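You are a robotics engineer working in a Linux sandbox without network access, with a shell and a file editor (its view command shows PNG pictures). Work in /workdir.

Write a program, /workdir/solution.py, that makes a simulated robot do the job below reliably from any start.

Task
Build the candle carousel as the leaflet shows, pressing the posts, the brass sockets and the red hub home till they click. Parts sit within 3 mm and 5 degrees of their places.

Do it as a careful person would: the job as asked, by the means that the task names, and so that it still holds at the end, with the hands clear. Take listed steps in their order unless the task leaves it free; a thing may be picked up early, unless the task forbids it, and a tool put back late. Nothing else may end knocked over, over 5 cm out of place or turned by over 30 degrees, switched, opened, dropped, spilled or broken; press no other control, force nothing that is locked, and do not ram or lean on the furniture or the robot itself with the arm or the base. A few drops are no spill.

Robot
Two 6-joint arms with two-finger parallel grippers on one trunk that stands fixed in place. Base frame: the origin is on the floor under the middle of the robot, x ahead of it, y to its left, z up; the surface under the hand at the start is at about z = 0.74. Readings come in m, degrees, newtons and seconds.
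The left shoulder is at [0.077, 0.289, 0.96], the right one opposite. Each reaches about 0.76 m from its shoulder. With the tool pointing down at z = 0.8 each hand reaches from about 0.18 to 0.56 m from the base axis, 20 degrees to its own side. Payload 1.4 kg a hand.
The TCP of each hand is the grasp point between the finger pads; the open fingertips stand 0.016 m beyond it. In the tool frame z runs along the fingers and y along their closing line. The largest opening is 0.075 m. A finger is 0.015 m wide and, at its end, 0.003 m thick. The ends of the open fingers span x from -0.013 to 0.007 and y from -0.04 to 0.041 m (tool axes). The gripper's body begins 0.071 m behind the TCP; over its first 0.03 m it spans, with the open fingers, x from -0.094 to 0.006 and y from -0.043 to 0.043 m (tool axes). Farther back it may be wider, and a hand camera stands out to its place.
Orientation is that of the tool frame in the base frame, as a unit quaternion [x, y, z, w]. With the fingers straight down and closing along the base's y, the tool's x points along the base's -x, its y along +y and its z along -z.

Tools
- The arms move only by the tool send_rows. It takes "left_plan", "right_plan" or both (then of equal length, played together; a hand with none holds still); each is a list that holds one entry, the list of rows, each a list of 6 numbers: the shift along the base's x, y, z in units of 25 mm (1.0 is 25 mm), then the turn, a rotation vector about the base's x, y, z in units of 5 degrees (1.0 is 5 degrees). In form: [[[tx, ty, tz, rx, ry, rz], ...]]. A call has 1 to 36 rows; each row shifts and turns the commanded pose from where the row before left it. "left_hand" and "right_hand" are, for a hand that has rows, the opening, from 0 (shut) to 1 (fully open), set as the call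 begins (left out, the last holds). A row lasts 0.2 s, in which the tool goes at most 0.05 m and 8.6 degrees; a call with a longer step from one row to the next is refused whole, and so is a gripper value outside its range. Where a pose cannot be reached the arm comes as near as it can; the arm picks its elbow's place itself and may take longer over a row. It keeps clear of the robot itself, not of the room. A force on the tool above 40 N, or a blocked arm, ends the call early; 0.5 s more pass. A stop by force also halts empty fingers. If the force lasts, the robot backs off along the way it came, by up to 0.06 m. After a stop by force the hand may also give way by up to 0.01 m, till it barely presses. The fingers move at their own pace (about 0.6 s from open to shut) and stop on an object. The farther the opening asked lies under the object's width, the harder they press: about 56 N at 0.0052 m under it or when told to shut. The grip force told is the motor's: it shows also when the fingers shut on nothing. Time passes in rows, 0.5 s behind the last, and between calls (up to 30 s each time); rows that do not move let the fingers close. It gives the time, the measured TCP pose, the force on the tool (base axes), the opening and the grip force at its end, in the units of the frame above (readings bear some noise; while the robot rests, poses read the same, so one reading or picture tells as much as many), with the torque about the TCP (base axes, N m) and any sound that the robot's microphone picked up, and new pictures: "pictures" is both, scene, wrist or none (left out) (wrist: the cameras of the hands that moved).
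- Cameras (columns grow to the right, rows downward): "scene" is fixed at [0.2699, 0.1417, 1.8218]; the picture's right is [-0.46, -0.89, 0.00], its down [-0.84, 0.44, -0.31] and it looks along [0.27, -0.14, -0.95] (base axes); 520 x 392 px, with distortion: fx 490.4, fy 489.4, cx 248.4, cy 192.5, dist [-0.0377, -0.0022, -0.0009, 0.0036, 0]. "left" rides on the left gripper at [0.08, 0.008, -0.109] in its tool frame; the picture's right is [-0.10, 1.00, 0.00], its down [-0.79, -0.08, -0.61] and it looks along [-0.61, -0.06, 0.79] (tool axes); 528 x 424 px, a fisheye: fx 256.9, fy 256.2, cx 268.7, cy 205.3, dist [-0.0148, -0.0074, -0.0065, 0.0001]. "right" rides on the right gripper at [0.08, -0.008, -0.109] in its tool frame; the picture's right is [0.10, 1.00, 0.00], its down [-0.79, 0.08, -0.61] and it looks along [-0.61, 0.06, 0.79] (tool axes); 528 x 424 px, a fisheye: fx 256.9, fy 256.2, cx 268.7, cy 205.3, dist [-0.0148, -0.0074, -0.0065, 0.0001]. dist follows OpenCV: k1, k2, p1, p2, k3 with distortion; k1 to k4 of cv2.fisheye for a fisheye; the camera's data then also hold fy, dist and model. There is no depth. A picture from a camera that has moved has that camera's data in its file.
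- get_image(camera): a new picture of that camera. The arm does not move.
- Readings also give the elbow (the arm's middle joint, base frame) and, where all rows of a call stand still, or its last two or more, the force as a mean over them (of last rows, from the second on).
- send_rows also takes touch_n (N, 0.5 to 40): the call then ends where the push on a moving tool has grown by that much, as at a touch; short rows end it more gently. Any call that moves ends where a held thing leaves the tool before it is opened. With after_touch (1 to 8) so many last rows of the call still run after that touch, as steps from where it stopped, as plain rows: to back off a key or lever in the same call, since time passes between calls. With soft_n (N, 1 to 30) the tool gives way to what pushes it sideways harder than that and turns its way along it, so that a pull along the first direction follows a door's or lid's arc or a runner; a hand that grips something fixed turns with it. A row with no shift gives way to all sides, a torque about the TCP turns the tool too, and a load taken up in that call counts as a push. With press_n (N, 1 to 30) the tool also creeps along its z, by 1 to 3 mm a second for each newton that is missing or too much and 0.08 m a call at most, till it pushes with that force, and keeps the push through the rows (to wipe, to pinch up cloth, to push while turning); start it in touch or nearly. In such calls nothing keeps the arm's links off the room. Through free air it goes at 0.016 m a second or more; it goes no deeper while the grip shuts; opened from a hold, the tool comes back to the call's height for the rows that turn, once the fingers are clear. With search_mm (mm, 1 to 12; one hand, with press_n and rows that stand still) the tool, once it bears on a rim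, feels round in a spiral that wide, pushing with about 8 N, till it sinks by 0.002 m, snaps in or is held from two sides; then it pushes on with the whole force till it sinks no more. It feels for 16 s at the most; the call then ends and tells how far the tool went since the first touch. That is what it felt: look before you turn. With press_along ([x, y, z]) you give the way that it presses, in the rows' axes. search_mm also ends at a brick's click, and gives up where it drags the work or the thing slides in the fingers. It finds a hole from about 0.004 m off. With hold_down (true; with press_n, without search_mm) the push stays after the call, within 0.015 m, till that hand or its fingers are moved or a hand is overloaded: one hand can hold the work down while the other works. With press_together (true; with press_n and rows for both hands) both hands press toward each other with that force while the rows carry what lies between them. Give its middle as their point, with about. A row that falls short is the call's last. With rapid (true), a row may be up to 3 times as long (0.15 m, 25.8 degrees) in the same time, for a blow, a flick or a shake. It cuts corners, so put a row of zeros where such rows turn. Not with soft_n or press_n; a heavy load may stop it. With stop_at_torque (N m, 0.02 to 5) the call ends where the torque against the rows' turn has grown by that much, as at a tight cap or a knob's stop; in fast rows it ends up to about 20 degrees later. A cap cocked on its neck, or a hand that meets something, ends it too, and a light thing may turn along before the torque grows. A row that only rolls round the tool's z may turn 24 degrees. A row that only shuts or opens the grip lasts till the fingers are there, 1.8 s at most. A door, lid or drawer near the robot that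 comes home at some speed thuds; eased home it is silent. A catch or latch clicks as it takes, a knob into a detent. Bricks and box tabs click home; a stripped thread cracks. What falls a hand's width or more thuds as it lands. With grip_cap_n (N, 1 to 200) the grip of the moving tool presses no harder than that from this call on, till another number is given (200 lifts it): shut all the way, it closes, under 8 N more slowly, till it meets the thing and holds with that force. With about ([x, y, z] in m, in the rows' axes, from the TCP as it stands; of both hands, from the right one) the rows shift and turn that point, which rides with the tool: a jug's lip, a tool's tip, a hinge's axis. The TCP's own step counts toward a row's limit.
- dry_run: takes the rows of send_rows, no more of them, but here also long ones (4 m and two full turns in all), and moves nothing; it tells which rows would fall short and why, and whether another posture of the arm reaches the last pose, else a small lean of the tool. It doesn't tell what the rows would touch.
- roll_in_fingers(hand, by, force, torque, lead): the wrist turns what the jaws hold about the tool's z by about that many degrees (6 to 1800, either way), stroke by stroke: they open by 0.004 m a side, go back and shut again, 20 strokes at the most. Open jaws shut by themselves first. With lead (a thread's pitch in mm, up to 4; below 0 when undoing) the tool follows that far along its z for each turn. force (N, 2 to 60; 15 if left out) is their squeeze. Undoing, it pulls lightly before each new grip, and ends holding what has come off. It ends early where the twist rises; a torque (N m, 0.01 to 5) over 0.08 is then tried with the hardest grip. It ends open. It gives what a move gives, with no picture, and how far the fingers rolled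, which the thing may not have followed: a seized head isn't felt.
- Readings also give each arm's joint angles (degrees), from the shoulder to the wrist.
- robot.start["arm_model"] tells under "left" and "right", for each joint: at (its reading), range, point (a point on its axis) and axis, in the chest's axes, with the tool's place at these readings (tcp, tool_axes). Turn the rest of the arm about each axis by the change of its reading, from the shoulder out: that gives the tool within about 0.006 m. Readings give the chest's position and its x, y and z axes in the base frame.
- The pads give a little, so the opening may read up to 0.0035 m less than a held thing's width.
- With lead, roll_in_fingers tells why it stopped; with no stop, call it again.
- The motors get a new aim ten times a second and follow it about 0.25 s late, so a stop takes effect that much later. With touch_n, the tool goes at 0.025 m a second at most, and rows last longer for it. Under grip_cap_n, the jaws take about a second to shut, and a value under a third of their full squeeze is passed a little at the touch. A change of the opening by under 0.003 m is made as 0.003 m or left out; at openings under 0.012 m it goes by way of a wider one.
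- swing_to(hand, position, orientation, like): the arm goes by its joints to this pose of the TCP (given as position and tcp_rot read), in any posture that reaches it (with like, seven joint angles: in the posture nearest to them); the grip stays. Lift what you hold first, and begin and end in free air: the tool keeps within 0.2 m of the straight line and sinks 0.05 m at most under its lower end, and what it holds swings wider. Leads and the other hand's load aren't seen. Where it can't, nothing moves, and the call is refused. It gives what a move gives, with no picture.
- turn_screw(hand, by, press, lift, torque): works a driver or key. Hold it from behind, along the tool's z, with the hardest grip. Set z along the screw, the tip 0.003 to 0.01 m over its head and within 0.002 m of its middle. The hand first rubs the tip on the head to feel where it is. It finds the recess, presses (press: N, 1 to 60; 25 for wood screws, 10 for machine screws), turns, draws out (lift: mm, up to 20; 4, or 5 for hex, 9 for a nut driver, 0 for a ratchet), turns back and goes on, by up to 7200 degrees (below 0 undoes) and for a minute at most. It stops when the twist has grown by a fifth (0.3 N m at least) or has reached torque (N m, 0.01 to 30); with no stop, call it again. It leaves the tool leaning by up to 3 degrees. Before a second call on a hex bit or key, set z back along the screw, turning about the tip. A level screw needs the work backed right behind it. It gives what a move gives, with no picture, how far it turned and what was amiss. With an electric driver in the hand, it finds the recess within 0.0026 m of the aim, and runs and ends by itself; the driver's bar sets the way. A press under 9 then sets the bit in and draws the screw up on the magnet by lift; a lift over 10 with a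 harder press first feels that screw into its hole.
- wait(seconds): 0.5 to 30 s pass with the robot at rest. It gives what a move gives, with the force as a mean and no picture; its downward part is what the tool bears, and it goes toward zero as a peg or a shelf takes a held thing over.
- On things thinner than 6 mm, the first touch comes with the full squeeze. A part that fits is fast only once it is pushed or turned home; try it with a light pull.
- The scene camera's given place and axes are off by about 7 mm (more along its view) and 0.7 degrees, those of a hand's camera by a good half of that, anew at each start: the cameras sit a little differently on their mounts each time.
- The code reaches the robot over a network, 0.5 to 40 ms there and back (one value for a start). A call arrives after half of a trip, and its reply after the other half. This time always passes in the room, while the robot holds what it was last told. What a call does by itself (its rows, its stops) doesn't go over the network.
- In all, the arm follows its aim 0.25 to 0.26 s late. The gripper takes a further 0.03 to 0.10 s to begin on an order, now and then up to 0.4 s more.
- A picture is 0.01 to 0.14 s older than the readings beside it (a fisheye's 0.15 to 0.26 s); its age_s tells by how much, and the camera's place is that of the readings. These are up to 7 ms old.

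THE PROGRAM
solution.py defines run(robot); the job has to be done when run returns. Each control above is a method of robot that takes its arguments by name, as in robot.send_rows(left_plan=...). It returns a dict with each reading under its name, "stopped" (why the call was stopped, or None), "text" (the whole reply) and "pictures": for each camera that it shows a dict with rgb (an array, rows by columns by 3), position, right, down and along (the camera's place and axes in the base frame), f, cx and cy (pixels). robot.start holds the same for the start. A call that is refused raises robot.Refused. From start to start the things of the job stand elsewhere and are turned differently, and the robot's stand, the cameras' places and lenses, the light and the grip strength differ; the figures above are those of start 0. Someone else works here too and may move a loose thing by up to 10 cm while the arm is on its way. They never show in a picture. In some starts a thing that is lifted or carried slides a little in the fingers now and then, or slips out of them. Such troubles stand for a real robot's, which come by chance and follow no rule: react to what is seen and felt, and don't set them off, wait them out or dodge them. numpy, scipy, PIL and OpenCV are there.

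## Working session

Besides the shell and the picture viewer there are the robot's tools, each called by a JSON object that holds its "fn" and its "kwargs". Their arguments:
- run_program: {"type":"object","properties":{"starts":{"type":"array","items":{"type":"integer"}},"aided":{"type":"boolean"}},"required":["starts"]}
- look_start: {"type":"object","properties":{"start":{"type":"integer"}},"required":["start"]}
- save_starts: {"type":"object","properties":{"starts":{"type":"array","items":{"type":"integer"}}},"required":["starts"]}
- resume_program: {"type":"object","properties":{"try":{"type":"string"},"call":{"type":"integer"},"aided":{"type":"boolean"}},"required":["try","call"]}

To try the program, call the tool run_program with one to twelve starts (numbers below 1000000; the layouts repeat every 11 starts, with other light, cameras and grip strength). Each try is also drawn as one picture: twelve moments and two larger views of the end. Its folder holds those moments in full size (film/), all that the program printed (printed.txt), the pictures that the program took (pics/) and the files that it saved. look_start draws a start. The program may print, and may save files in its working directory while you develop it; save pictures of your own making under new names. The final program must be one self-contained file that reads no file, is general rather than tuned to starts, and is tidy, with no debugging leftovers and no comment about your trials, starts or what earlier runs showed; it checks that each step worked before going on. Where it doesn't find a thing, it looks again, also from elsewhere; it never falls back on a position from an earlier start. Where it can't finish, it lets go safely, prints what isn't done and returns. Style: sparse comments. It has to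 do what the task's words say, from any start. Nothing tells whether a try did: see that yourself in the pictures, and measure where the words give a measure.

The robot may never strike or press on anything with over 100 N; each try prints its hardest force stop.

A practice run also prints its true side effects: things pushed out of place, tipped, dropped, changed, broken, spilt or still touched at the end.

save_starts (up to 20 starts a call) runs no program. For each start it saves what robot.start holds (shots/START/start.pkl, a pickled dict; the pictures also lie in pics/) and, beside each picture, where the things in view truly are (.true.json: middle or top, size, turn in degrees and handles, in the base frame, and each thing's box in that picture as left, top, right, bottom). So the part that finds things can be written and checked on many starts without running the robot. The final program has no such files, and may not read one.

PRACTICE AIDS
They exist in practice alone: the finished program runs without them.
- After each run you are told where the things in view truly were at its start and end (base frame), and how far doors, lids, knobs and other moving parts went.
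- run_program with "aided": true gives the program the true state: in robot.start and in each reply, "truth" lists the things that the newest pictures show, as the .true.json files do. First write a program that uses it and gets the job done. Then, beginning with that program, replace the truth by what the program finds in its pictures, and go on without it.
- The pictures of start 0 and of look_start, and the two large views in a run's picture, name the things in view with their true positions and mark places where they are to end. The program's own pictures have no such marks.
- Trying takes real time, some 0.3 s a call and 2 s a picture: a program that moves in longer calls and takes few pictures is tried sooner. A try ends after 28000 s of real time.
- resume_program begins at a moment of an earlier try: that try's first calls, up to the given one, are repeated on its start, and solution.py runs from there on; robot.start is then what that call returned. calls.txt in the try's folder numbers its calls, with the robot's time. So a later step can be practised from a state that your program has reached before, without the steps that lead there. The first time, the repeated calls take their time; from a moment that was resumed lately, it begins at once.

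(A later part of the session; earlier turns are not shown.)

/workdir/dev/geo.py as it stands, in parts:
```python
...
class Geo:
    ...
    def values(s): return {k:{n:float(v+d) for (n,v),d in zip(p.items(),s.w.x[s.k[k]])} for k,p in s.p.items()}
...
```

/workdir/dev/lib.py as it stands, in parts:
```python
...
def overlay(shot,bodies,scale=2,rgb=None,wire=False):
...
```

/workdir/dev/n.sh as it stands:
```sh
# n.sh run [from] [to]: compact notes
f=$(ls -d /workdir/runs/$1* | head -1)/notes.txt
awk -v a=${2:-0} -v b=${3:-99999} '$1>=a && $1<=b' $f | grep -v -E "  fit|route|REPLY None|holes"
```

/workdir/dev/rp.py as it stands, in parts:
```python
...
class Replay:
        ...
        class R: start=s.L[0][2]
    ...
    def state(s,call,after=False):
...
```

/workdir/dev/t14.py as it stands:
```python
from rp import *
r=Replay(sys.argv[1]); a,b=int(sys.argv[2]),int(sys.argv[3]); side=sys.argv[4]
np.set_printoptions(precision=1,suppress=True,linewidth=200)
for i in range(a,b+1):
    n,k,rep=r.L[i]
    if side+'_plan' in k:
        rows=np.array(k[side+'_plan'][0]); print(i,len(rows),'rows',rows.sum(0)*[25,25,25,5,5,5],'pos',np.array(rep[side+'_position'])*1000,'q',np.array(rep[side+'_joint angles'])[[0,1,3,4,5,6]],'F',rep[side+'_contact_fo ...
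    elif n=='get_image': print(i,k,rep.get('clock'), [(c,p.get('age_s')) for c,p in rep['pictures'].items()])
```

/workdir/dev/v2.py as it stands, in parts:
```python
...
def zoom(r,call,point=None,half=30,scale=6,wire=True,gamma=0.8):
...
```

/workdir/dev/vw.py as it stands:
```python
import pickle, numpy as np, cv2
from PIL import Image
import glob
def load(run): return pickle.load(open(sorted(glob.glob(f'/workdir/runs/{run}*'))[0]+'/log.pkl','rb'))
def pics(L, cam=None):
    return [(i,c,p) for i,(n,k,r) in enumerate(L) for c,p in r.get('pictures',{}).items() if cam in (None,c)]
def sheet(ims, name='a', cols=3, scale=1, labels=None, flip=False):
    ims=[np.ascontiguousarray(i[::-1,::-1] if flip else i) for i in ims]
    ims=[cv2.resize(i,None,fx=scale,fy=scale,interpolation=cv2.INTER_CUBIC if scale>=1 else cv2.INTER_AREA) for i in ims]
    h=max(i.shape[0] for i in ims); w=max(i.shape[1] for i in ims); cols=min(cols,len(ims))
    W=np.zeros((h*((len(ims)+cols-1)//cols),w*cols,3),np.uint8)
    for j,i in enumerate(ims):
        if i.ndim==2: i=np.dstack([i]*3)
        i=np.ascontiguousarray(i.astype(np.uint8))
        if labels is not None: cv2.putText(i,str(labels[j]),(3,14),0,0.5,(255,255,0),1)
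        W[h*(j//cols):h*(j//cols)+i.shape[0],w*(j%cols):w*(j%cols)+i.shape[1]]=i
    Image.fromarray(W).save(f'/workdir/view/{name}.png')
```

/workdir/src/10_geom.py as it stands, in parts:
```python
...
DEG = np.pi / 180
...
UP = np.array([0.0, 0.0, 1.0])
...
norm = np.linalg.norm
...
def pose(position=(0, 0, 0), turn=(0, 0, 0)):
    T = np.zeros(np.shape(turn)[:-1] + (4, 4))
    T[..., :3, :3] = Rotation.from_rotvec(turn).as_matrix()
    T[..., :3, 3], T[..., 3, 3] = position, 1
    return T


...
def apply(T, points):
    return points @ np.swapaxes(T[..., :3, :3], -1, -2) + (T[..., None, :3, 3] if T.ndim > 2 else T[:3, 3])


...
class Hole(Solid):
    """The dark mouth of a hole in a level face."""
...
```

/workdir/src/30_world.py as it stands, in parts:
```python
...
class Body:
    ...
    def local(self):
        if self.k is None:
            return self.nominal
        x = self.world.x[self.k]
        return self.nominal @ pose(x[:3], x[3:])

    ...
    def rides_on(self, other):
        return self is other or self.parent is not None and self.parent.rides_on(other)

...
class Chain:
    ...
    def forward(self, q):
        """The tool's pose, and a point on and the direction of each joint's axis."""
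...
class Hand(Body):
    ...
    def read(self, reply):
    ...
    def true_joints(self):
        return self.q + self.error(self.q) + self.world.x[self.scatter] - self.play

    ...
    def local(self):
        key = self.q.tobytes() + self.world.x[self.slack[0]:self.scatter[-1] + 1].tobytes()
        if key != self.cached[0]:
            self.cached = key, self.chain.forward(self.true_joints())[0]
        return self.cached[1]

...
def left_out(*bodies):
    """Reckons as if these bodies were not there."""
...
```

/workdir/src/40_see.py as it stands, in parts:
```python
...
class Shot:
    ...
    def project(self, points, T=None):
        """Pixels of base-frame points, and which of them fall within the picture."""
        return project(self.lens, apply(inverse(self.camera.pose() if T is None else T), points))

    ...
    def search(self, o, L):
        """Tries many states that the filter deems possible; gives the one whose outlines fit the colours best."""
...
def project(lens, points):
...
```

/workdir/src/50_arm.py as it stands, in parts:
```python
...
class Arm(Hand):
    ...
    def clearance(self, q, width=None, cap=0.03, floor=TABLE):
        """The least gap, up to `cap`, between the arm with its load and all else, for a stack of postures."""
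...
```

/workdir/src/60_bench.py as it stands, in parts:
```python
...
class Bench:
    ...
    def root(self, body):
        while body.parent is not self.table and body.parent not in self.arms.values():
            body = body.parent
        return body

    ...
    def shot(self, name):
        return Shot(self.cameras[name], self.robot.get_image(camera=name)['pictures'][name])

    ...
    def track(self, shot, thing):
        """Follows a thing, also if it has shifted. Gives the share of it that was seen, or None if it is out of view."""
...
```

View /workdir/view/a.png

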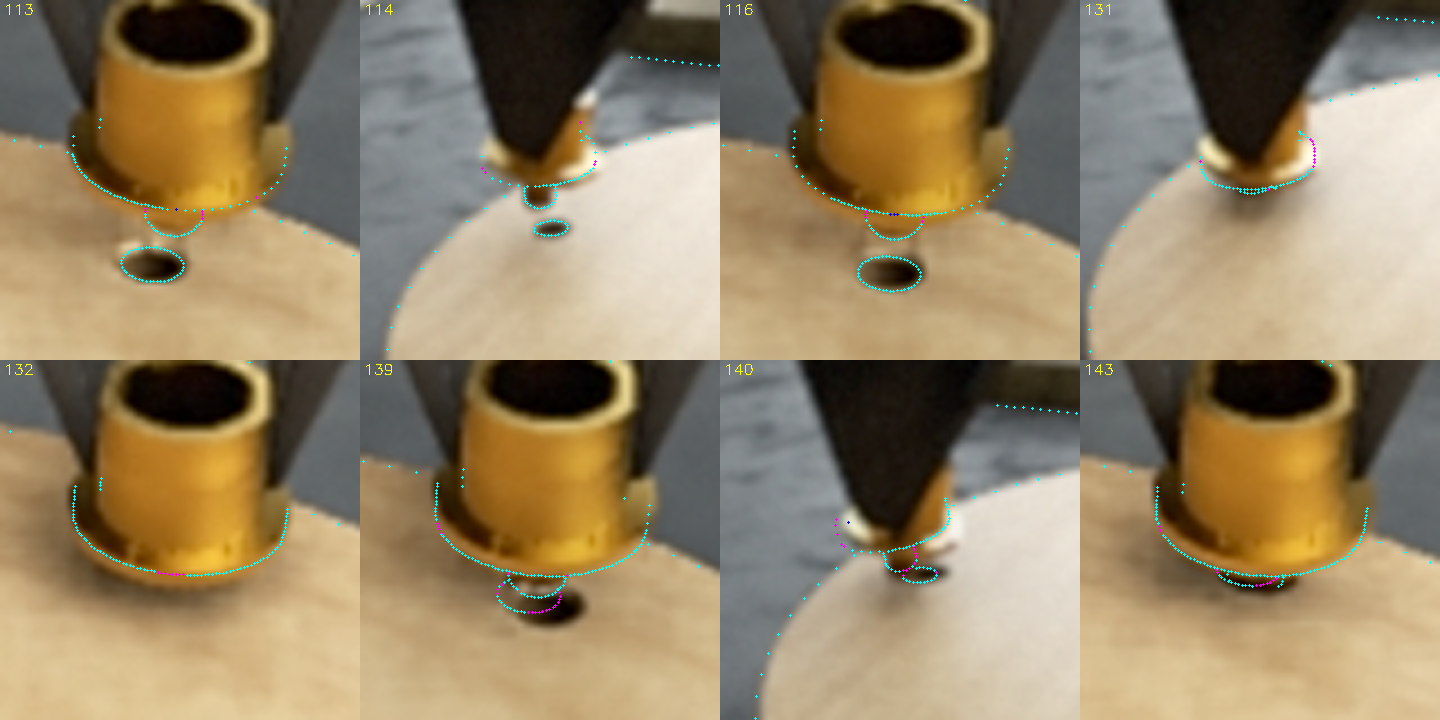

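```bash
cd /workdir/dev; export OMP_NUM_THREADS=1; cat lib.py | head -40; ls ../runs | tail -20; cat > t52.py <<'E'
# socket mouth crops
from v2 import *
ims=[];lab=[]
for run in sys.argv[1].split(','):
    r=Replay(run); J=r.job
    for b in J.stock['socket']: b.solids=b.solids[:2]+[Hole((0,0,19.3,0),float(sys.argv[2]))]
    N=open(f'/workdir/runs/{r.run}/notes.txt').read().split('\n')
    cs=[int(l.split()[0]) for l in N if ' fit ' in l and l.split()[3].startswith('sock') and l.split()[2]!='scene']
    for c in cs[1::max(len(cs)//6,1)][:6]:
        ims.append(zoom(r,c,point=lambda J:apply([b for b in J.stock['socket'] if b.parent in J.arms.values()][0].pose(),UP*0.008),half=36,scale=3.4)); lab.append(f'{run[-2:]} {c}')
sheet(ims,cols=6,flip=True,labels=lab)
E
python3 t52.py $(ls ../runs | grep 028_ | tr '\n' ',' | sed 's/,$//') 7.5
```

```text
import glob, pickle, sys, os
sys.path.insert(0,'/workdir/dev')
from vw import *
for f in sorted(glob.glob('/workdir/src/[0-9]*.py')): exec(compile(open(f).read(),f,'exec'))
np.set_printoptions(precision=2,suppress=True,linewidth=190)
def overlay(shot,bodies,scale=2,rgb=None,wire=False):
    im=cv2.resize(shot.lens['rgb'],None,fx=scale,fy=scale,interpolation=cv2.INTER_CUBIC) if rgb is None else rgb
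    P=lambda u:tuple(int(v) for v in np.round((np.array(u)+0.5)*scale-0.5))
    if wire:
        for b in bodies:
            for s in b.solids:
                k=s.outline(apply(inverse(b.pose()),shot.camera.pose()[:3,3]))
                for a,c in zip(s.a[k],s.b[k]):
                    uv,ok=shot.project(apply(b.pose(),np.linspace(a,c,8)))
                    for i in range(7):
                        if ok[i] and ok[i+1]: cv2.line(im,P(uv[i]),P(uv[i+1]),(0,255,255),1)
        return im
    o=shot.outline(bodies)
    if o is None: return im
    off,m=shot.edges(o); w=(m*np.exp(-0.5*(off/0.9)**2)).sum(0)
    for u,a,pl in zip(o['uv'],w,o['plain']):
        cv2.circle(im,P(u),1 if scale>2 else 0,(0,255,255) if a>0.1 else (0,0,255) if pl else (255,0,255),-1)
    return im
def truth(r,name): return [t for t in r.get('truth',[]) if name in t['name']]
025_start47
026_start42
027_start48
027_start49
027_start50
027_start51
027_start52
027_start53
028_start54
028_start55
028_start56
028_start57
028_start58
028_start63
029_start59
029_start60
029_start61
030_start59
030_start60
030_start61Traceback (most recent call last):
  File "/workdir/dev/t52.py", line 10, in <module>
    ims.append(zoom(r,c,point=lambda J:apply([b for b in J.stock['socket'] if b.parent in J.arms.values()][0].pose(),UP*0.008),half=36,scale=3.4)); lab.append(f'{run[-2:]} {c}')
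               ~~~~^^^^^^^^^^^^^^^^^^^^^^^^^^^^^^^^^^^^^^^^^^^^^^^^^^^^^^^^^^^^^^^^^^^^^^^^^^^^^^^^^^^^^^^^^^^^^^^^^^^^^^^^^^^^^^^^^^^^^^^^^^^^^^
  File "/workdir/dev/v2.py", line 8, in zoom
    if callable(p): p=p(J)
                      ~^^^
  File "/workdir/dev/t52.py", line 10, in <lambda>
    ims.append(zoom(r,c,point=lambda J:apply([b for b in J.stock['socket'] if b.parent in J.arms.values()][0].pose(),UP*0.008),half=36,scale=3.4)); lab.append(f'{run[-2:]} {c}')
                                             ~~~~~~~~~~~~~~~~~~~~~~~~~~~~~~~~~~~~~~~~~~~~~~~~~~~~~~~~~~~~~^^^
IndexError: list index out of range
```

View /workdir/view/a.png

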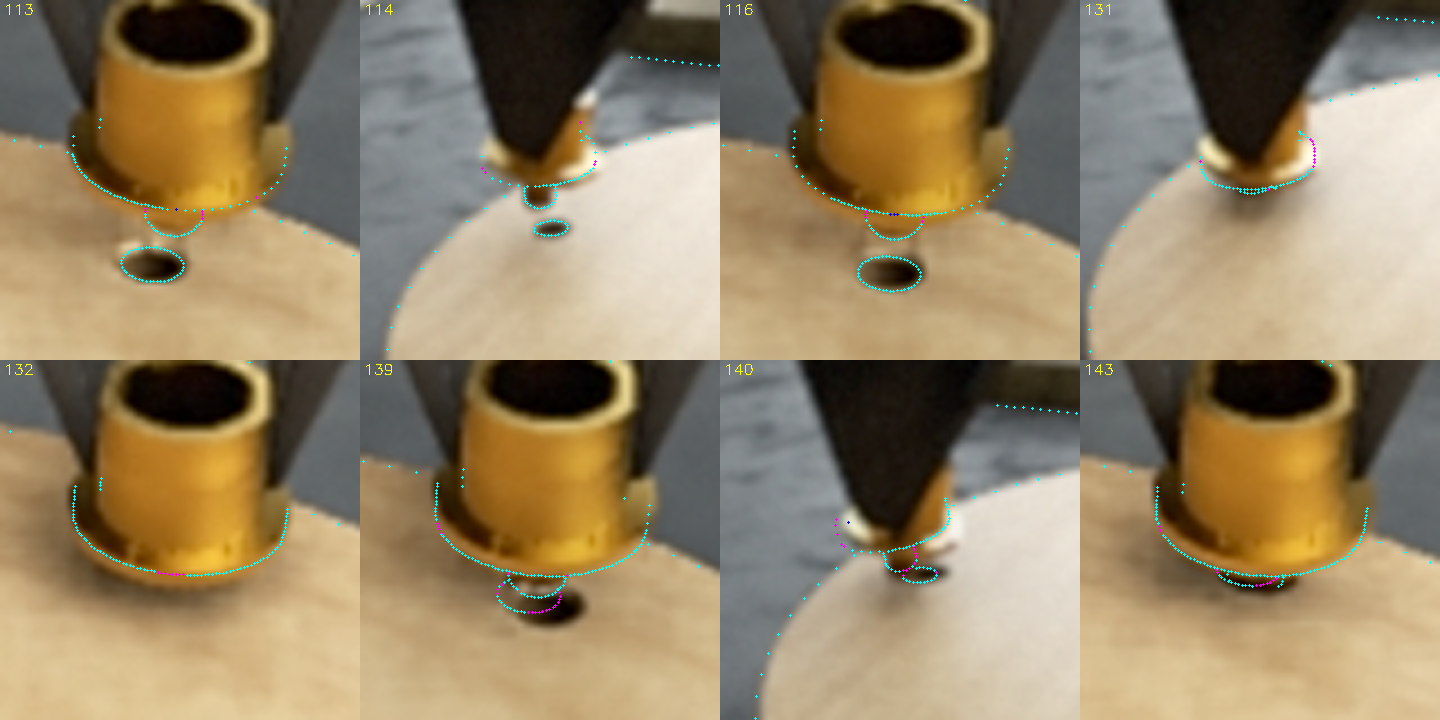

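```bash
cd /workdir/dev; export OMP_NUM_THREADS=1; sed -i "s/\[b for b in J.stock\['socket'\] if b.parent in J.arms.values()\]\[0\]/min(J.stock['socket'],key=lambda b:norm((b.pose()-J.arms['right'].pose())[:3,3]))/" t52.py; python3 t52.py $(ls ../runs | grep 028_ | tr '\n' ',' | sed 's/,$//') 7.5
```

```text
(no output)
```

View /workdir/view/a.png

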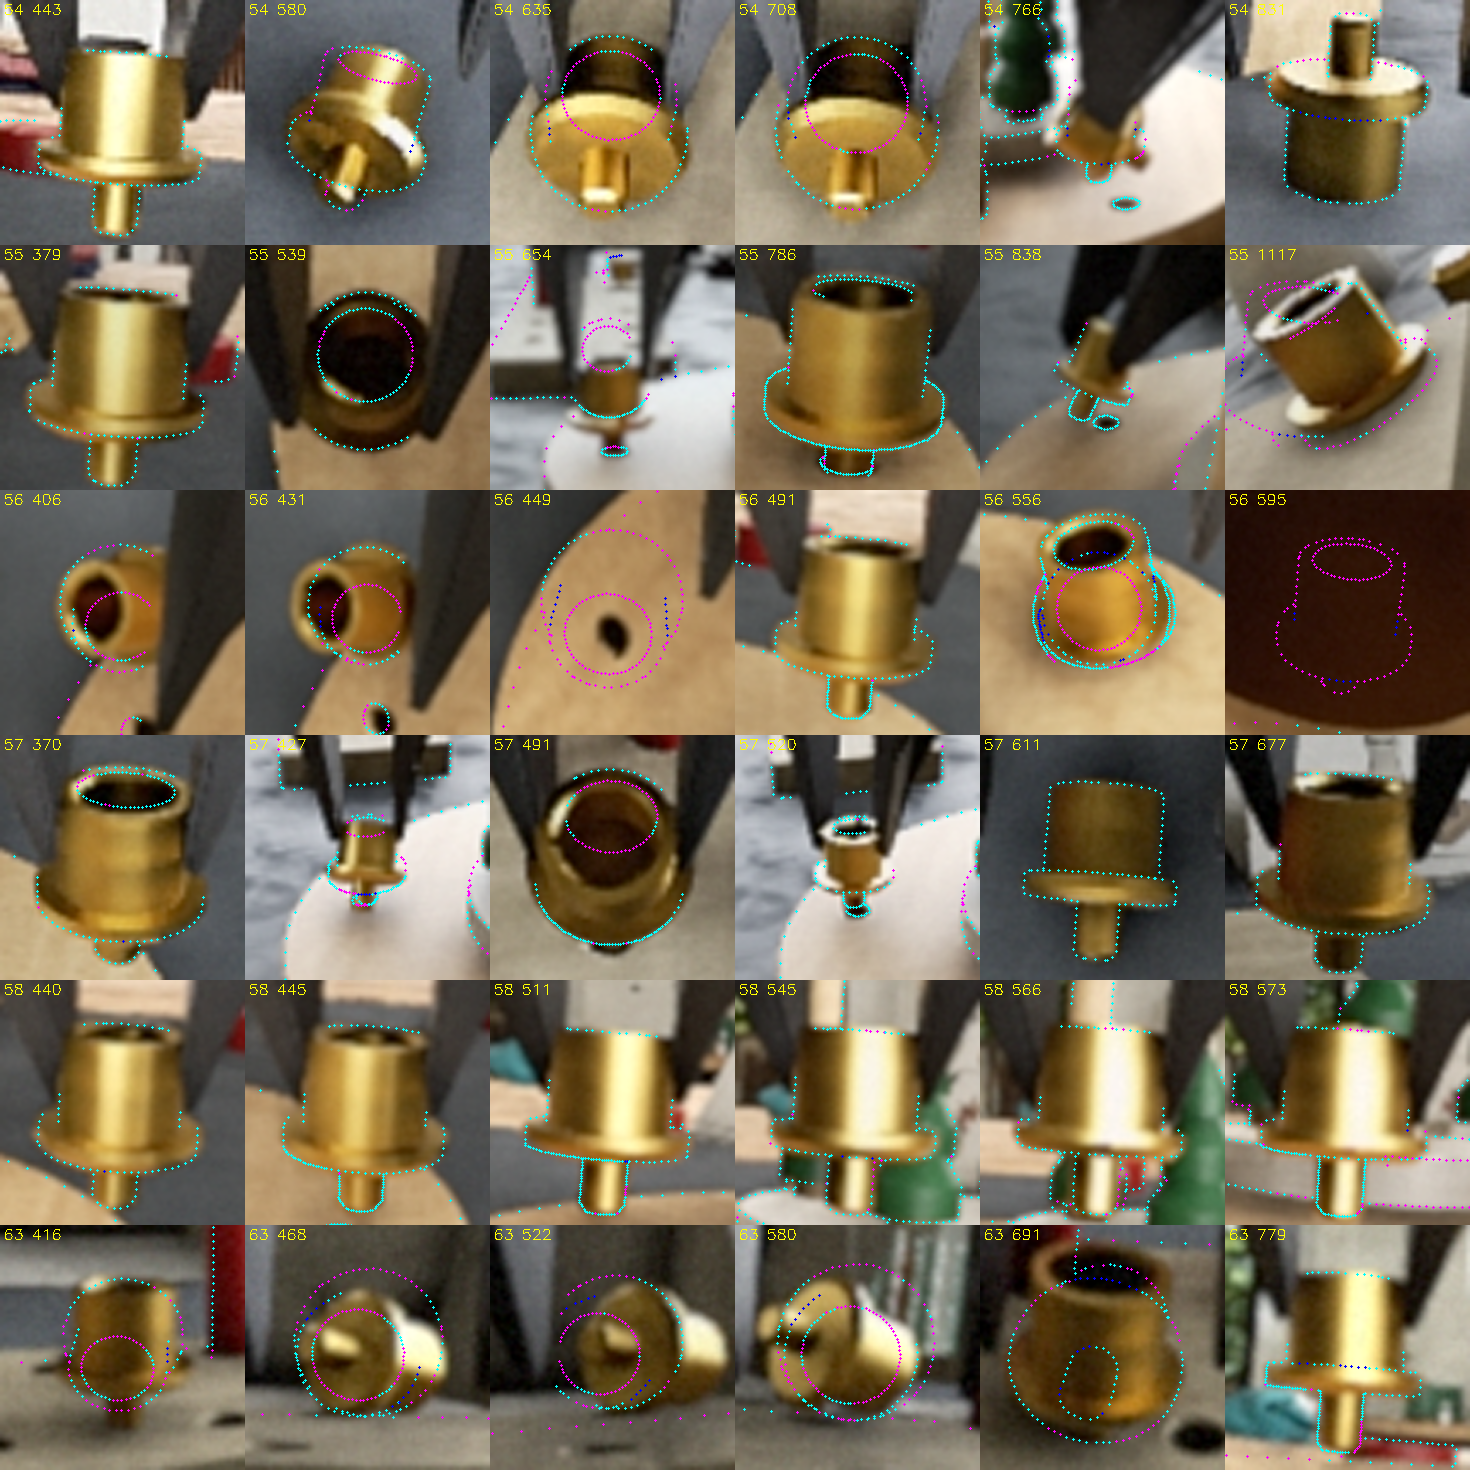

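```bash
cd /workdir/dev; export OMP_NUM_THREADS=1; cat ed.py; cat > t53.py <<'E'
# re-fit held socket with/without mouth
from v2 import *
ims=[];lab=[]
for spec in sys.argv[1:]:
    run,cs=spec.split(':'); r=Replay(run); J=r.job
    for c in map(int,cs.split(',')):
      for mouth in (0,1):
        for b in J.stock['socket']: b.solids=b.solids[:2]+[Hole((0,0,19.3,0),7.5)]*mouth
        r.state(c); sh=r.shot(c); part=min(J.stock['socket'],key=lambda b:norm((b.pose()-J.arms['right'].pose())[:3,3]))
        J.shares={}; q=J.track(sh,J.root(part)); print(run,c,mouth,'%.2f'%(q or 0),'%.2f'%J.shares.get(part,0),J.world.x[part.k]*U,part.local()[:3,3]*1000,part.local()[:3,2])
        part.solids=part.solids[:2]+[Hole((0,0,19.3,0),7.5)]
        im=overlay(sh,[part],4); u=(sh.project(apply(part.pose(),UP*0.008)[None])[0][0]*4).astype(int)
        im=np.pad(im,((150,150),(150,150),(0,0)))[u[1]:u[1]+300,u[0]:u[0]+300]; ims.append(im); lab.append(f'{c} {mouth}')
sheet(ims,cols=4,flip=True,labels=lab)
E
grep -h "in hand" ../runs/030_start*/notes.txt | cut -d' ' -f1 | tr '\n' ' '; python3 t53.py 030_start59:97,102,106 030_start60:94,167,255
```

```text
def sub(f,a,b,n=1):
    f='/workdir/src/'+{'g':'10_geom','p':'20_parts','w':'30_world','s':'40_see','a':'50_arm','j':'70_job','b':'60_bench','k':'55_scene','h':'58_plan','r':'70_run'}.get(f,f)+'.py'
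    s=open(f).read(); assert s.count(a)>=1,(f,a); assert n==0 or s.count(a)==1,('many',f,a); open(f,'w').write(s.replace(a,b))
def between(f,a,b,new):
    f='/workdir/src/'+{'g':'10_geom','p':'20_parts','w':'30_world','s':'40_see','a':'50_arm','j':'70_job','b':'60_bench','k':'55_scene','h':'58_plan','r':'70_run'}.get(f,f)+'.py'
    s=open(f).read(); assert s.count(a)==1,(f,a); i=s.index(a); j=len(s) if b is None else s.index(b,i+1); open(f,'w').write(s[:i]+new+s[j:])
49 97 222 303 340 388 49 94 127 167 654 707 51 101 214 247 291 342 378 423 500 030_start59 97 0 0.80 0.80 [ 1.83  0.12  0.48  0.26 -2.76 -0.04] [ 7.63  0.06 23.35] [-0.49 -0.   -0.87]
030_start59 97 1 0.85 0.85 [ 0.92  0.06  1.1   0.19 -3.56 -0.04] [ 8.07  0.04 22.34] [-0.47 -0.   -0.88]
030_start59 102 0 0.80 0.80 [ 2.8   0.33  0.34  0.19 -4.29 -0.06] [ 6.88  0.24 23.98] [-0.46 -0.   -0.89]
030_start59 102 1 0.86 0.86 [ 2.04  0.29  0.92  0.49 -5.19 -0.07] [ 7.21  0.22 23.09] [-0.45 -0.01 -0.89]
030_start59 106 0 0.75 0.75 [ 3.74  0.24 -0.11  0.01 -6.31 -0.16] [ 6.32  0.12 24.86] [-0.43  0.   -0.9 ]
030_start59 106 1 0.83 0.83 [ 2.62  0.18  0.57  0.08 -5.6  -0.14] [ 6.91  0.1  23.69] [-0.44  0.   -0.9 ]
030_start60 94 0 0.80 0.80 [0.3  0.17 1.49 0.11 0.48 0.07] [14.55  0.16 19.35] [-0.89 -0.   -0.45]
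030_start60 94 1 0.80 0.80 [0.28 0.17 1.5  0.12 0.46 0.08] [14.55  0.17 19.33] [-0.89 -0.   -0.45]
030_start60 167 0 0.87 0.87 [ 0.29 -0.07 -1.62  0.07 -1.1  -0.01] [14.64 -0.23 23.81] [-0.77  0.01 -0.63]
030_start60 167 1 0.88 0.88 [ 0.25 -0.08 -1.61  0.1  -1.09 -0.  ] [14.65 -0.21 23.78] [-0.77  0.01 -0.63]Traceback (most recent call last):
  File "/workdir/dev/t53.py", line 9, in <module>
    r.state(c); sh=r.shot(c); part=min(J.stock['socket'],key=lambda b:norm((b.pose()-J.arms['right'].pose())[:3,3]))
                   ~~~~~~^^^
  File "/workdir/dev/rp.py", line 27, in shot
    c,f=s.files[call]; p=dict(s.L[call][2]['pictures'][c],rgb=s.rgb(call)); cam=s.job.cameras[c]
        ~~~~~~~^^^^^^
KeyError: 255
```

View /workdir/view/a.png

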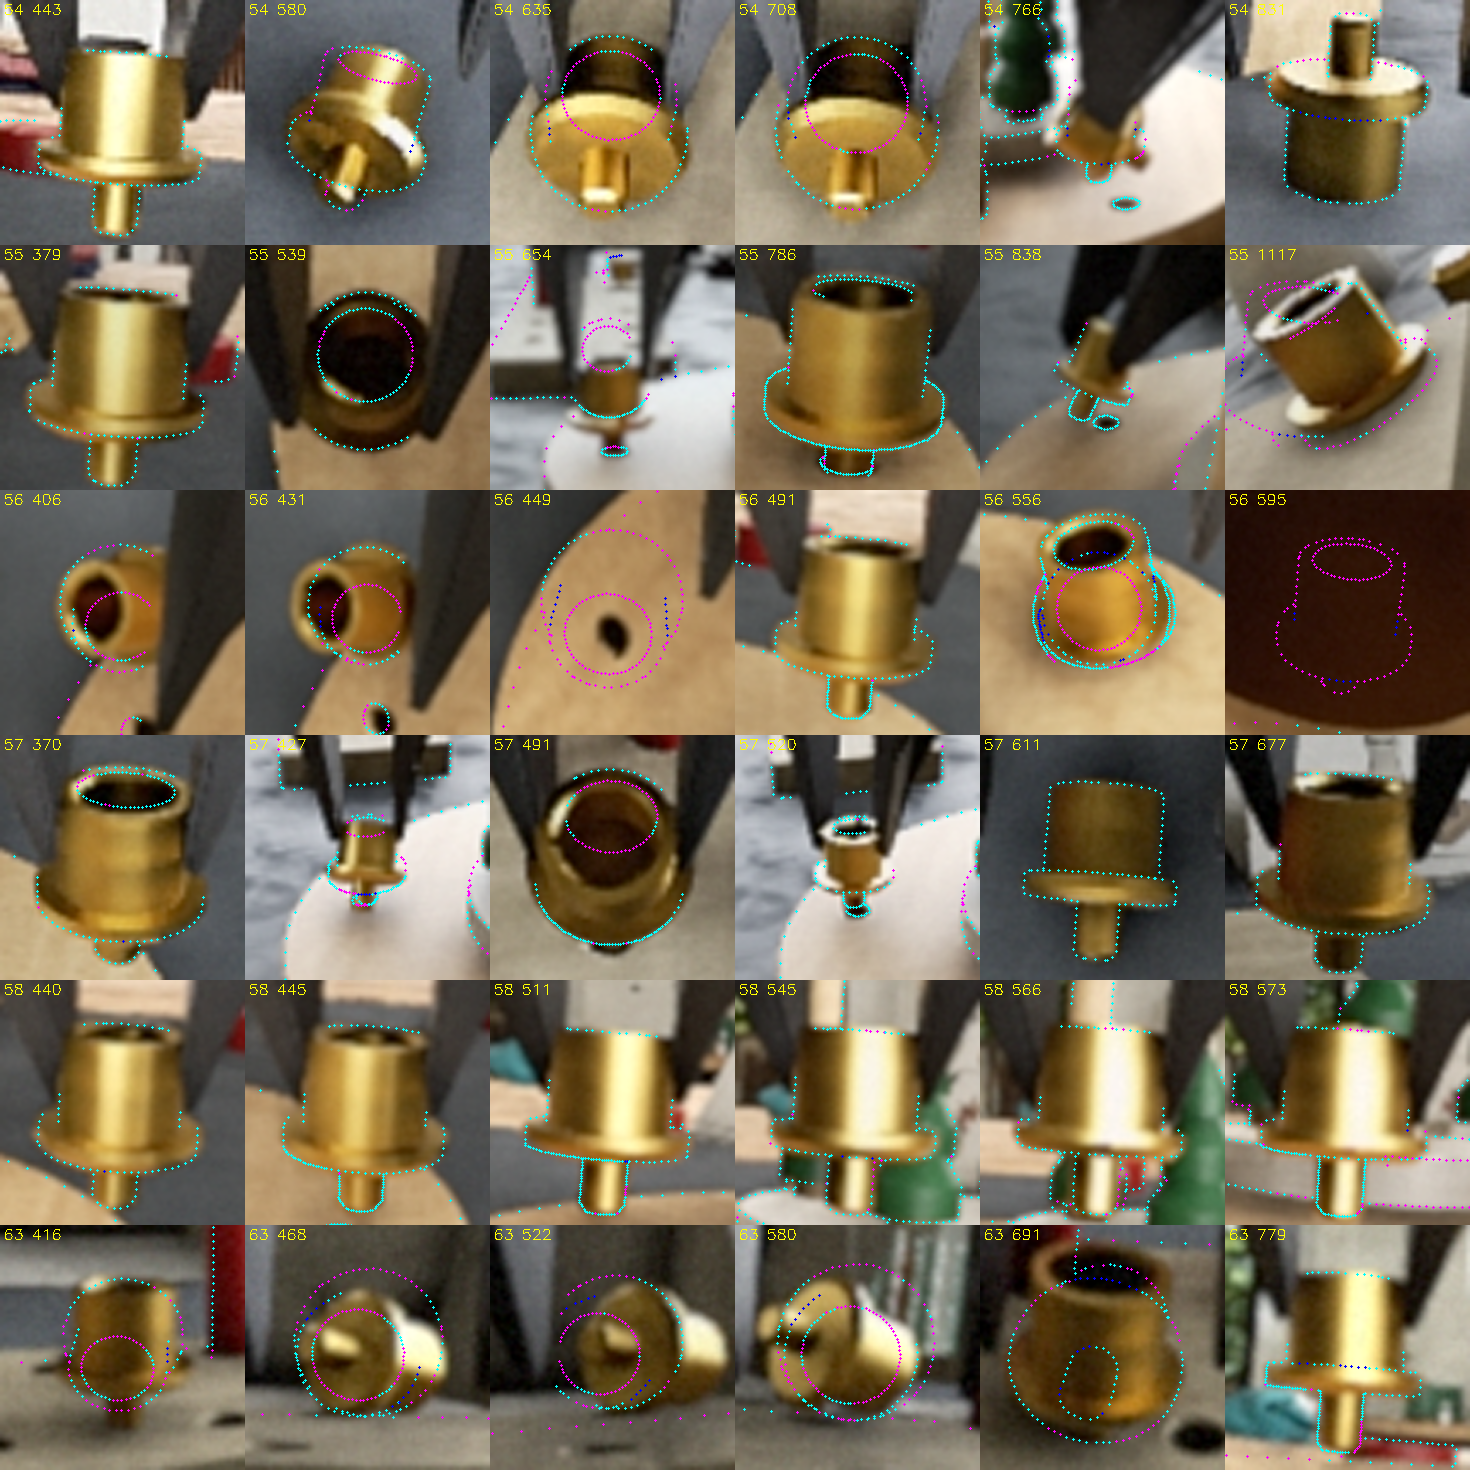

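```bash
cd /workdir/dev; export OMP_NUM_THREADS=1; python3 t53.py 030_start59:110,113,116,139,143,146
```

```text
030_start59 110 0 0.78 0.78 [-1.13 -0.13  3.35  0.48  0.72 -0.39] [ 8.63 -0.09 19.33] [-0.54 -0.01 -0.84]
030_start59 110 1 0.65 0.65 [-1.2  -0.12  3.44  0.62  0.54 -0.42] [ 8.64 -0.08 19.23] [-0.54 -0.01 -0.84]
030_start59 113 0 0.78 0.78 [-1.05 -0.2   3.47  0.74  0.11 -0.52] [ 8.5  -0.17 19.28] [-0.53 -0.01 -0.85]
030_start59 113 1 0.67 0.67 [-0.87 -0.21  3.25  0.6   0.07 -0.49] [ 8.46 -0.18 19.56] [-0.53 -0.01 -0.85]
030_start59 116 0 0.79 0.79 [-0.97 -0.25  3.58  0.82 -0.64 -0.62] [ 8.38 -0.22 19.23] [-0.52 -0.01 -0.85]
030_start59 116 1 0.80 0.80 [ 0.5  -0.08  2.12  0.46 -7.67 -0.64] [ 7.9  -0.1  21.25] [-0.41 -0.   -0.91]
030_start59 139 0 0.79 0.79 [-0.96 -0.09  2.31  0.43 -1.68 -0.74] [ 9.04 -0.06 20.31] [-0.5  -0.01 -0.86]
030_start59 139 1 0.82 0.82 [-0.33 -0.09  2.08  0.42 -3.82 -0.78] [ 8.62 -0.08 20.85] [-0.47 -0.   -0.88]
030_start59 143 0 0.64 0.64 [ 1.34  0.08  2.58  1.33  5.69 -1.01] [ 6.93  0.03 21.3 ] [-0.61 -0.03 -0.79]
030_start59 143 1 0.86 0.86 [  1.84   0.12   2.34   1.12 -11.03  -0.73] [ 6.64  0.06 21.78] [-0.36 -0.01 -0.93]
030_start59 146 0 0.79 0.79 [ 2.37  0.18  0.45  0.14 -4.52 -0.92] [ 7.18  0.1  23.66] [-0.46  0.   -0.89]
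030_start59 146 1 0.81 0.81 [ 0.9   0.05  1.42  0.22 -4.58 -0.9 ] [ 7.92  0.02 22.06] [-0.46 -0.   -0.89]
```

View /workdir/view/a.png

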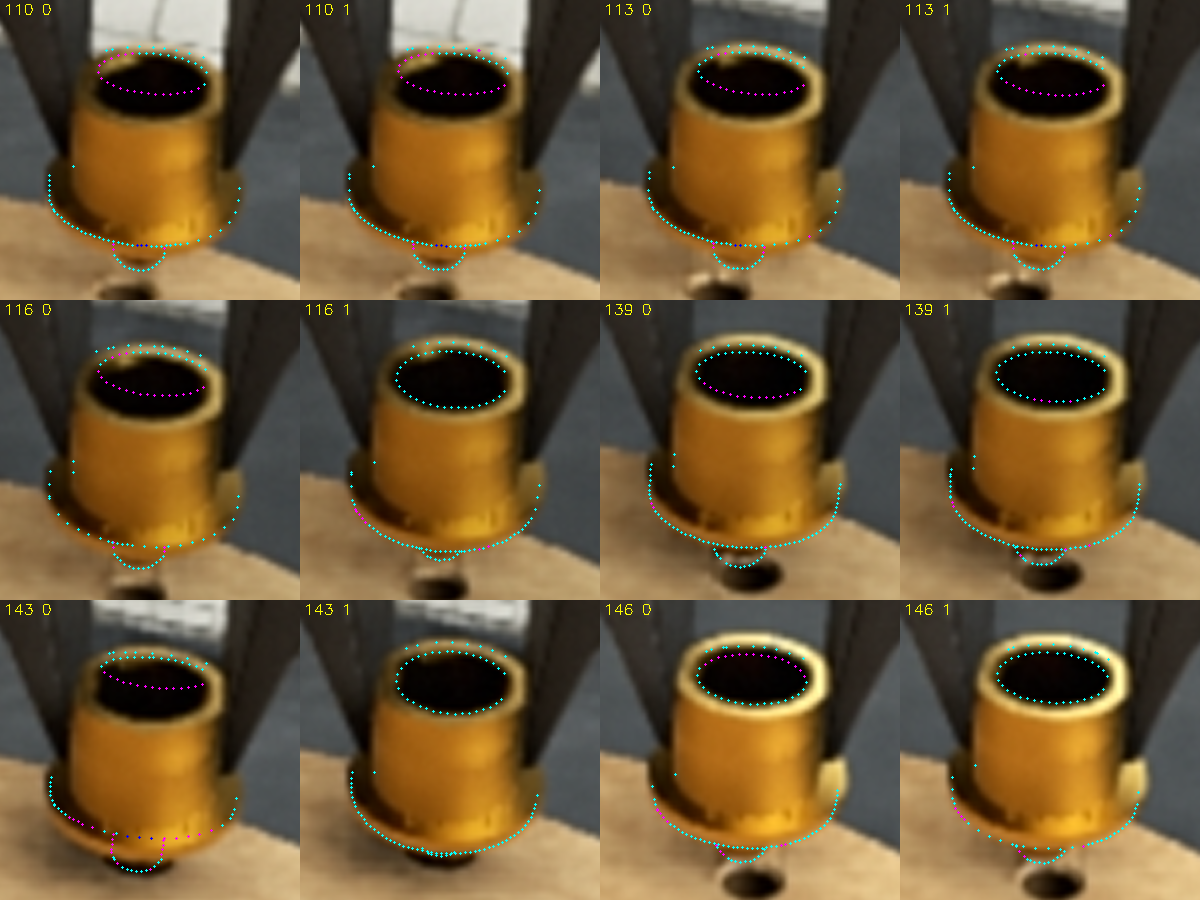

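```bash
cd /workdir; python3 - <<'E'
import glob,re
side={'post':'right','tree':'right','socket':'right','candle':'right','bar':'right','turntable':'left','hub':'left','vane':'left'}
for f in sorted(glob.glob('runs/02[2-9]*/notes.txt')+glob.glob('runs/03*/notes.txt')):
    L=open(f).read().split('\n'); out=[]
    for i,l in enumerate(L):
        w=l.split()
        if len(w)>2 and w[1]=='shifted' and w[2] in side:
            cam=L[i-1].split()[2]; n=L[i-1].split()[3].split('/')[-1]
            if cam!=side[w[2]] and cam!='scene': out.append(f'{w[0]}:{w[2][:4]} {w[3]}>{w[4]}/{n}')
    if out: print(f[5:16],' | '.join(out[:7]))
E
```

```text
023_start34 478:sock 0.53>0.69/27 | 495:sock 0.533>0.683/23
023_start39 365:sock 0.436>0.601/34 | 371:sock 0.458>0.6/34
023_start40 415:sock 0.578>0.678/19
023_start41 334:sock 0.608>0.753/23
025_start43 467:sock 0.514>0.632/18
027_start51 498:cand 0.269>0.772/51
027_start52 448:sock 0.147>0.493/18 | 448:sock 0.493>0.589/15 | 457:sock 0.241>0.713/23 | 490:hub 0.591>0.921/29
027_start53 96:post 0.489>0.782/50
028_start54 605:sock 0.439>0.527/20 | 739:sock 0.432>0.558/31 | 739:sock 0.558>0.742/19 | 746:sock 0.475>0.583/29 | 746:sock 0.583>0.827/26 | 774:sock 0.461>0.583/32 | 774:sock 0.583>0.703/33
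028_start55 429:sock 0.575>0.81/56 | 611:sock 0.486>0.633/28 | 654:sock 0.395>0.526/43 | 654:sock 0.526>0.615/32 | 769:sock 0.478>0.574/30 | 769:sock 0.574>0.68/33 | 775:sock 0.297>0.468/20
028_start56 400:hub 0.386>0.472/19
028_start57 477:sock 0.174>0.814/26 | 520:sock 0.447>0.644/24 | 527:sock 0.583>0.675/26
029_start61 13:bar 0.516>0.633/49
030_start59 107:sock 0.291>0.652/27 | 140:sock 0.542>0.639/35 | 147:sock 0.553>0.686/25 | 438:sock 0.511>0.719/20
030_start60 351:sock 0.478>0.595/30 | 1006:sock 0.628>0.719/32
030_start61 13:bar 0.506>0.628/50 | 480:hub 0.35>0.684/26 | 483:turn 0.627>0.76/86
```

```bash
cd /workdir/dev; export OMP_NUM_THREADS=1; cat > t54.py <<'E'
from rp import *
r=Replay('030_start59'); J=r.job; L,R=J.arms['left'],J.arms['right']
for i,(n,k,rep) in enumerate(r.L):
    if 'would meet the other' in str(rep.get('text','')):
        r.state(i); L.read(rep); R.read(rep)
        m=re.search(r'\(row[^)]*\)',rep['text'])[0]
        print(i,[a for a in k if 'plan' in a],m); print('  qL',L.q/DEG,'qR',R.q/DEG)
        def pts(a):
            T,p,ax=a.model.forward(a.q); d={'sh':p[1],'el':p[2],'j4':p[3],'j5':p[4],'j6':p[5],'tcp':T[:3,3],'cam':(T@a.camera.nominal)[:3,3],'body':apply(T,np.array([-.044,0,-.09])),'far':apply(T,np.array([-.094,0,-.08]))}
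            return d
        a,b=pts(L),pts(R)
        print('  ',[(x,y,int(d*1000)) for d,x,y in sorted((norm(a[x]-b[y]),x,y) for x in a for y in b)[:6]])
        rest=[b for b in J.world.bodies if not b.rides_on(L) and not b.rides_on(R)]
        with left_out(*rest): print('   my gap',L.clearance(L.true_joints()[None],floor=0,cap=0.1)*1000)
E
python3 t54.py; sh n.sh 030_start59 425 470 | cut -c1-160 | grep -v hover | head -50
```

```text
389 ['left_plan'] (row 25: the arm would meet the other arm; short by 0.007 m and 1.0 degrees)
  qL [ 24.34   4.44 122.6   15.58  65.29 -26.1 ] qR [ 47.16  27.69 116.04  26.63 108.82 -99.49]
   [('tcp', 'j5', 137), ('far', 'j5', 144), ('body', 'j5', 154), ('tcp', 'body', 162), ('tcp', 'j6', 163), ('tcp', 'far', 164)]
   my gap [38.56]
396 ['left_plan'] (row 2: the arm would meet the other arm; short by 0.012 m and 2.0 degrees)
  qL [ 24.92   5.75 122.01  13.89  64.6  -26.8 ] qR [ 47.21  26.89 115.93  27.73 108.8  -99.49]
   [('tcp', 'j5', 136), ('far', 'j5', 139), ('body', 'j5', 148), ('tcp', 'body', 157), ('tcp', 'j6', 160), ('tcp', 'far', 161)]
   my gap [36.43]
403 ['left_plan'] (row 6: the arm would meet the other arm; short by 0.007 m and 0.0 degrees)
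  qL [ 35.76  -1.27 137.46  -3.73  62.43 -25.51] qR [ 47.24  26.85 116.09  27.67 108.77 -99.51]
   [('far', 'j5', 81), ('tcp', 'far', 82), ('tcp', 'j5', 83), ('tcp', 'body', 89), ('tcp', 'j6', 89), ('body', 'j5', 98)]
   my gap [4.03]
411 ['left_plan'] (row 13: the arm would meet the other arm; short by 0.01 m and 0.0 degrees)
  qL [ 33.92   0.23 137.94  -4.28  59.69 -28.  ] qR [ 47.28  26.85 116.21  27.69 108.8  -99.5 ]
   [('far', 'j5', 81), ('tcp', 'far', 85), ('tcp', 'j5', 93), ('tcp', 'body', 94), ('tcp', 'j6', 98), ('body', 'j5', 102)]
   my gap [10.98]
418 ['left_plan'] (row 3: the arm would meet the other arm; short by 0.016 m and 1.0 degrees)
  qL [ 32.26   2.08 137.91  -7.09  56.81 -29.9 ] qR [ 47.33  26.84 116.19  27.68 108.78 -99.51]
   [('far', 'j5', 82), ('tcp', 'far', 88), ('tcp', 'body', 94), ('tcp', 'j5', 95), ('tcp', 'j6', 100), ('body', 'j5', 103)]
   my gap [8.28]
438 shifted socket 0.511 0.719
450 aligned [0.43 0.12 0.70 -0.54 0.93 0.09] -5.81
451 dip [1.0 0.5 2.5 -0.4 0.7 0.1]
452 wiggle [0.7 0.4 3.1 -0.5 0.8 0.1]
453 push 19 [406.8 -97.6 793.9] False
453 pushed [0.7 0.2 4.7 -0.5 0.7 0.1]
454 down [0.1 -0.2 -5.3 -0.2 0.2 0.1]
455 push 19 [407.7 -97.1 793.1] False
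456 push 25 [407.4 -97.3 792.3] False
457 push 30 [408.3 -96.8 789.1] True
457 seated [-0.39 -0.41 -1.11 -0.19 0.15 0.10] [-1.9 1.4 1.4 -2.4 -2.5 -0.0]
462 placed socket [-0.37 0.45 1.42 -0.54 -0.86 0.00] 0.817 [406.6 -97.5 766.8]
463 withdraw [-0.0 -0.0 20.0]
```

```bash
cd /workdir/dev; export OMP_NUM_THREADS=1; awk '$1>=380 && $1<=432' ../runs/030_start59/notes.txt | grep -v "  fit\|REPLY None" | cut -c1-140; python3 t14.py 030_start59 388 404 left | cut -c1-170
```

```text
384 grip miss [0.56 0.39 0.62 0.07 -0.25 0.22]
386 width 0.0189
388 in hand [-0.50 0.38 -0.21 0.45 0.66 0.02] 0.868
388 aim [11.1] -0.484
388 outlook left 2.55 58
388 route 2 0 1
389 TROUBLE the left arm fell short: the arm would meet the other arm
394 withdraw [-0.0 -0.0 4.0]
395 aim [10.9] -0.484
395 outlook left 2.71 60
395 route 2 0 1
396 TROUBLE the left arm fell short: the arm would meet the other arm
401 aim [10.8] -0.485
401 outlook left 2.78 56
401 route 3 0 13
403 TROUBLE the left arm fell short: the arm would meet the other arm
408 withdraw [-12.8 25.2 28.3]
409 aim [10.8] -0.485
409 outlook left 2.74 60
409 route 3 0 35
411 TROUBLE the left arm fell short: the arm would meet the other arm
416 withdraw [-12.8 27.1 -0.0]
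417 aim [10.8] -0.485
417 outlook left 2.85 55
417 route 2 0 1
418 TROUBLE the left arm fell short: the arm would meet the other arm
423 withdraw [-12.4 27.3 -0.0]
424 aim [10.8] -0.485
424 outlook left 2.8 60
424 route 3 0 3
430 hover [-0.3 -0.9 -5.9 -0.6 0.8 0.1] 2.3
388 {'camera': 'right'} None [('right', 0.21)]
389 33 rows [  96.3 -447.6  -93.3  -19.5  -40.6 -108.2] pos [387.   95.1 914.5] q [ 24.3   4.4 122.6  15.6  65.3 -26.1] F [-0.5, 0.3, 2.6] t 911.0 
390 1 rows [ 4.   6.3 12.3  0.3 -0.5  2.3] pos [388.5  95.6 915.9] q [ 24.2   4.3 122.5  15.5  65.3 -26.1] F [0.8, -0.8, -0.7] t 911.7 
392 {'camera': 'scene'} None [('scene', 0.124)]
393 {'camera': 'left'} None [('left', 0.23)]
394 {'camera': 'right'} None [('right', 0.203)]
396 8 rows [  24.7 -101.7  -42.9   -5.8   -8.   -20.7] pos [391.7  87.  913.4] q [ 24.9   5.7 122.   13.9  64.6 -26.8] F [-4.5, 1.7, -0.2] t 919.8 
397 1 rows [-6.8 12.5  0.   1.1  1.3  2.6] pos [392.9  88.  914.5] q [ 24.7   5.6 121.9  13.9  64.6 -26.8] F [3.1, -0.8, -1.1] t 920.5 
399 {'camera': 'scene'} None [('scene', 0.109)]
400 {'camera': 'left'} None [('left', 0.238)]
401 {'camera': 'right'} None [('right', 0.202)]
402 8 rows [-113.2   15.    31.7   -6.9   -5.2  -13.5] pos [290.4 104.8 952.7] q [ 26.  -22.6 141.   17.5  55.4 -33.3] F [4.0, -1.3, 1.1] t 929.4 
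403 11 rows [  61.5 -130.   -88.7   -1.6   -1.7    2.5] pos [325.2  34.9 904.2] q [ 35.8  -1.3 137.5  -3.7  62.4 -25.5] F [-1.7, 3.3, -0.2] t 931.1 
404 1 rows [-10.2   5.9  -3.7   0.8   1.2  -0.9] pos [327.2  33.1 907.2] q [ 35.8  -1.4 137.4  -4.4  62.5 -25.3] F [0.1, 0.6, 0.0] t 931.8 
```

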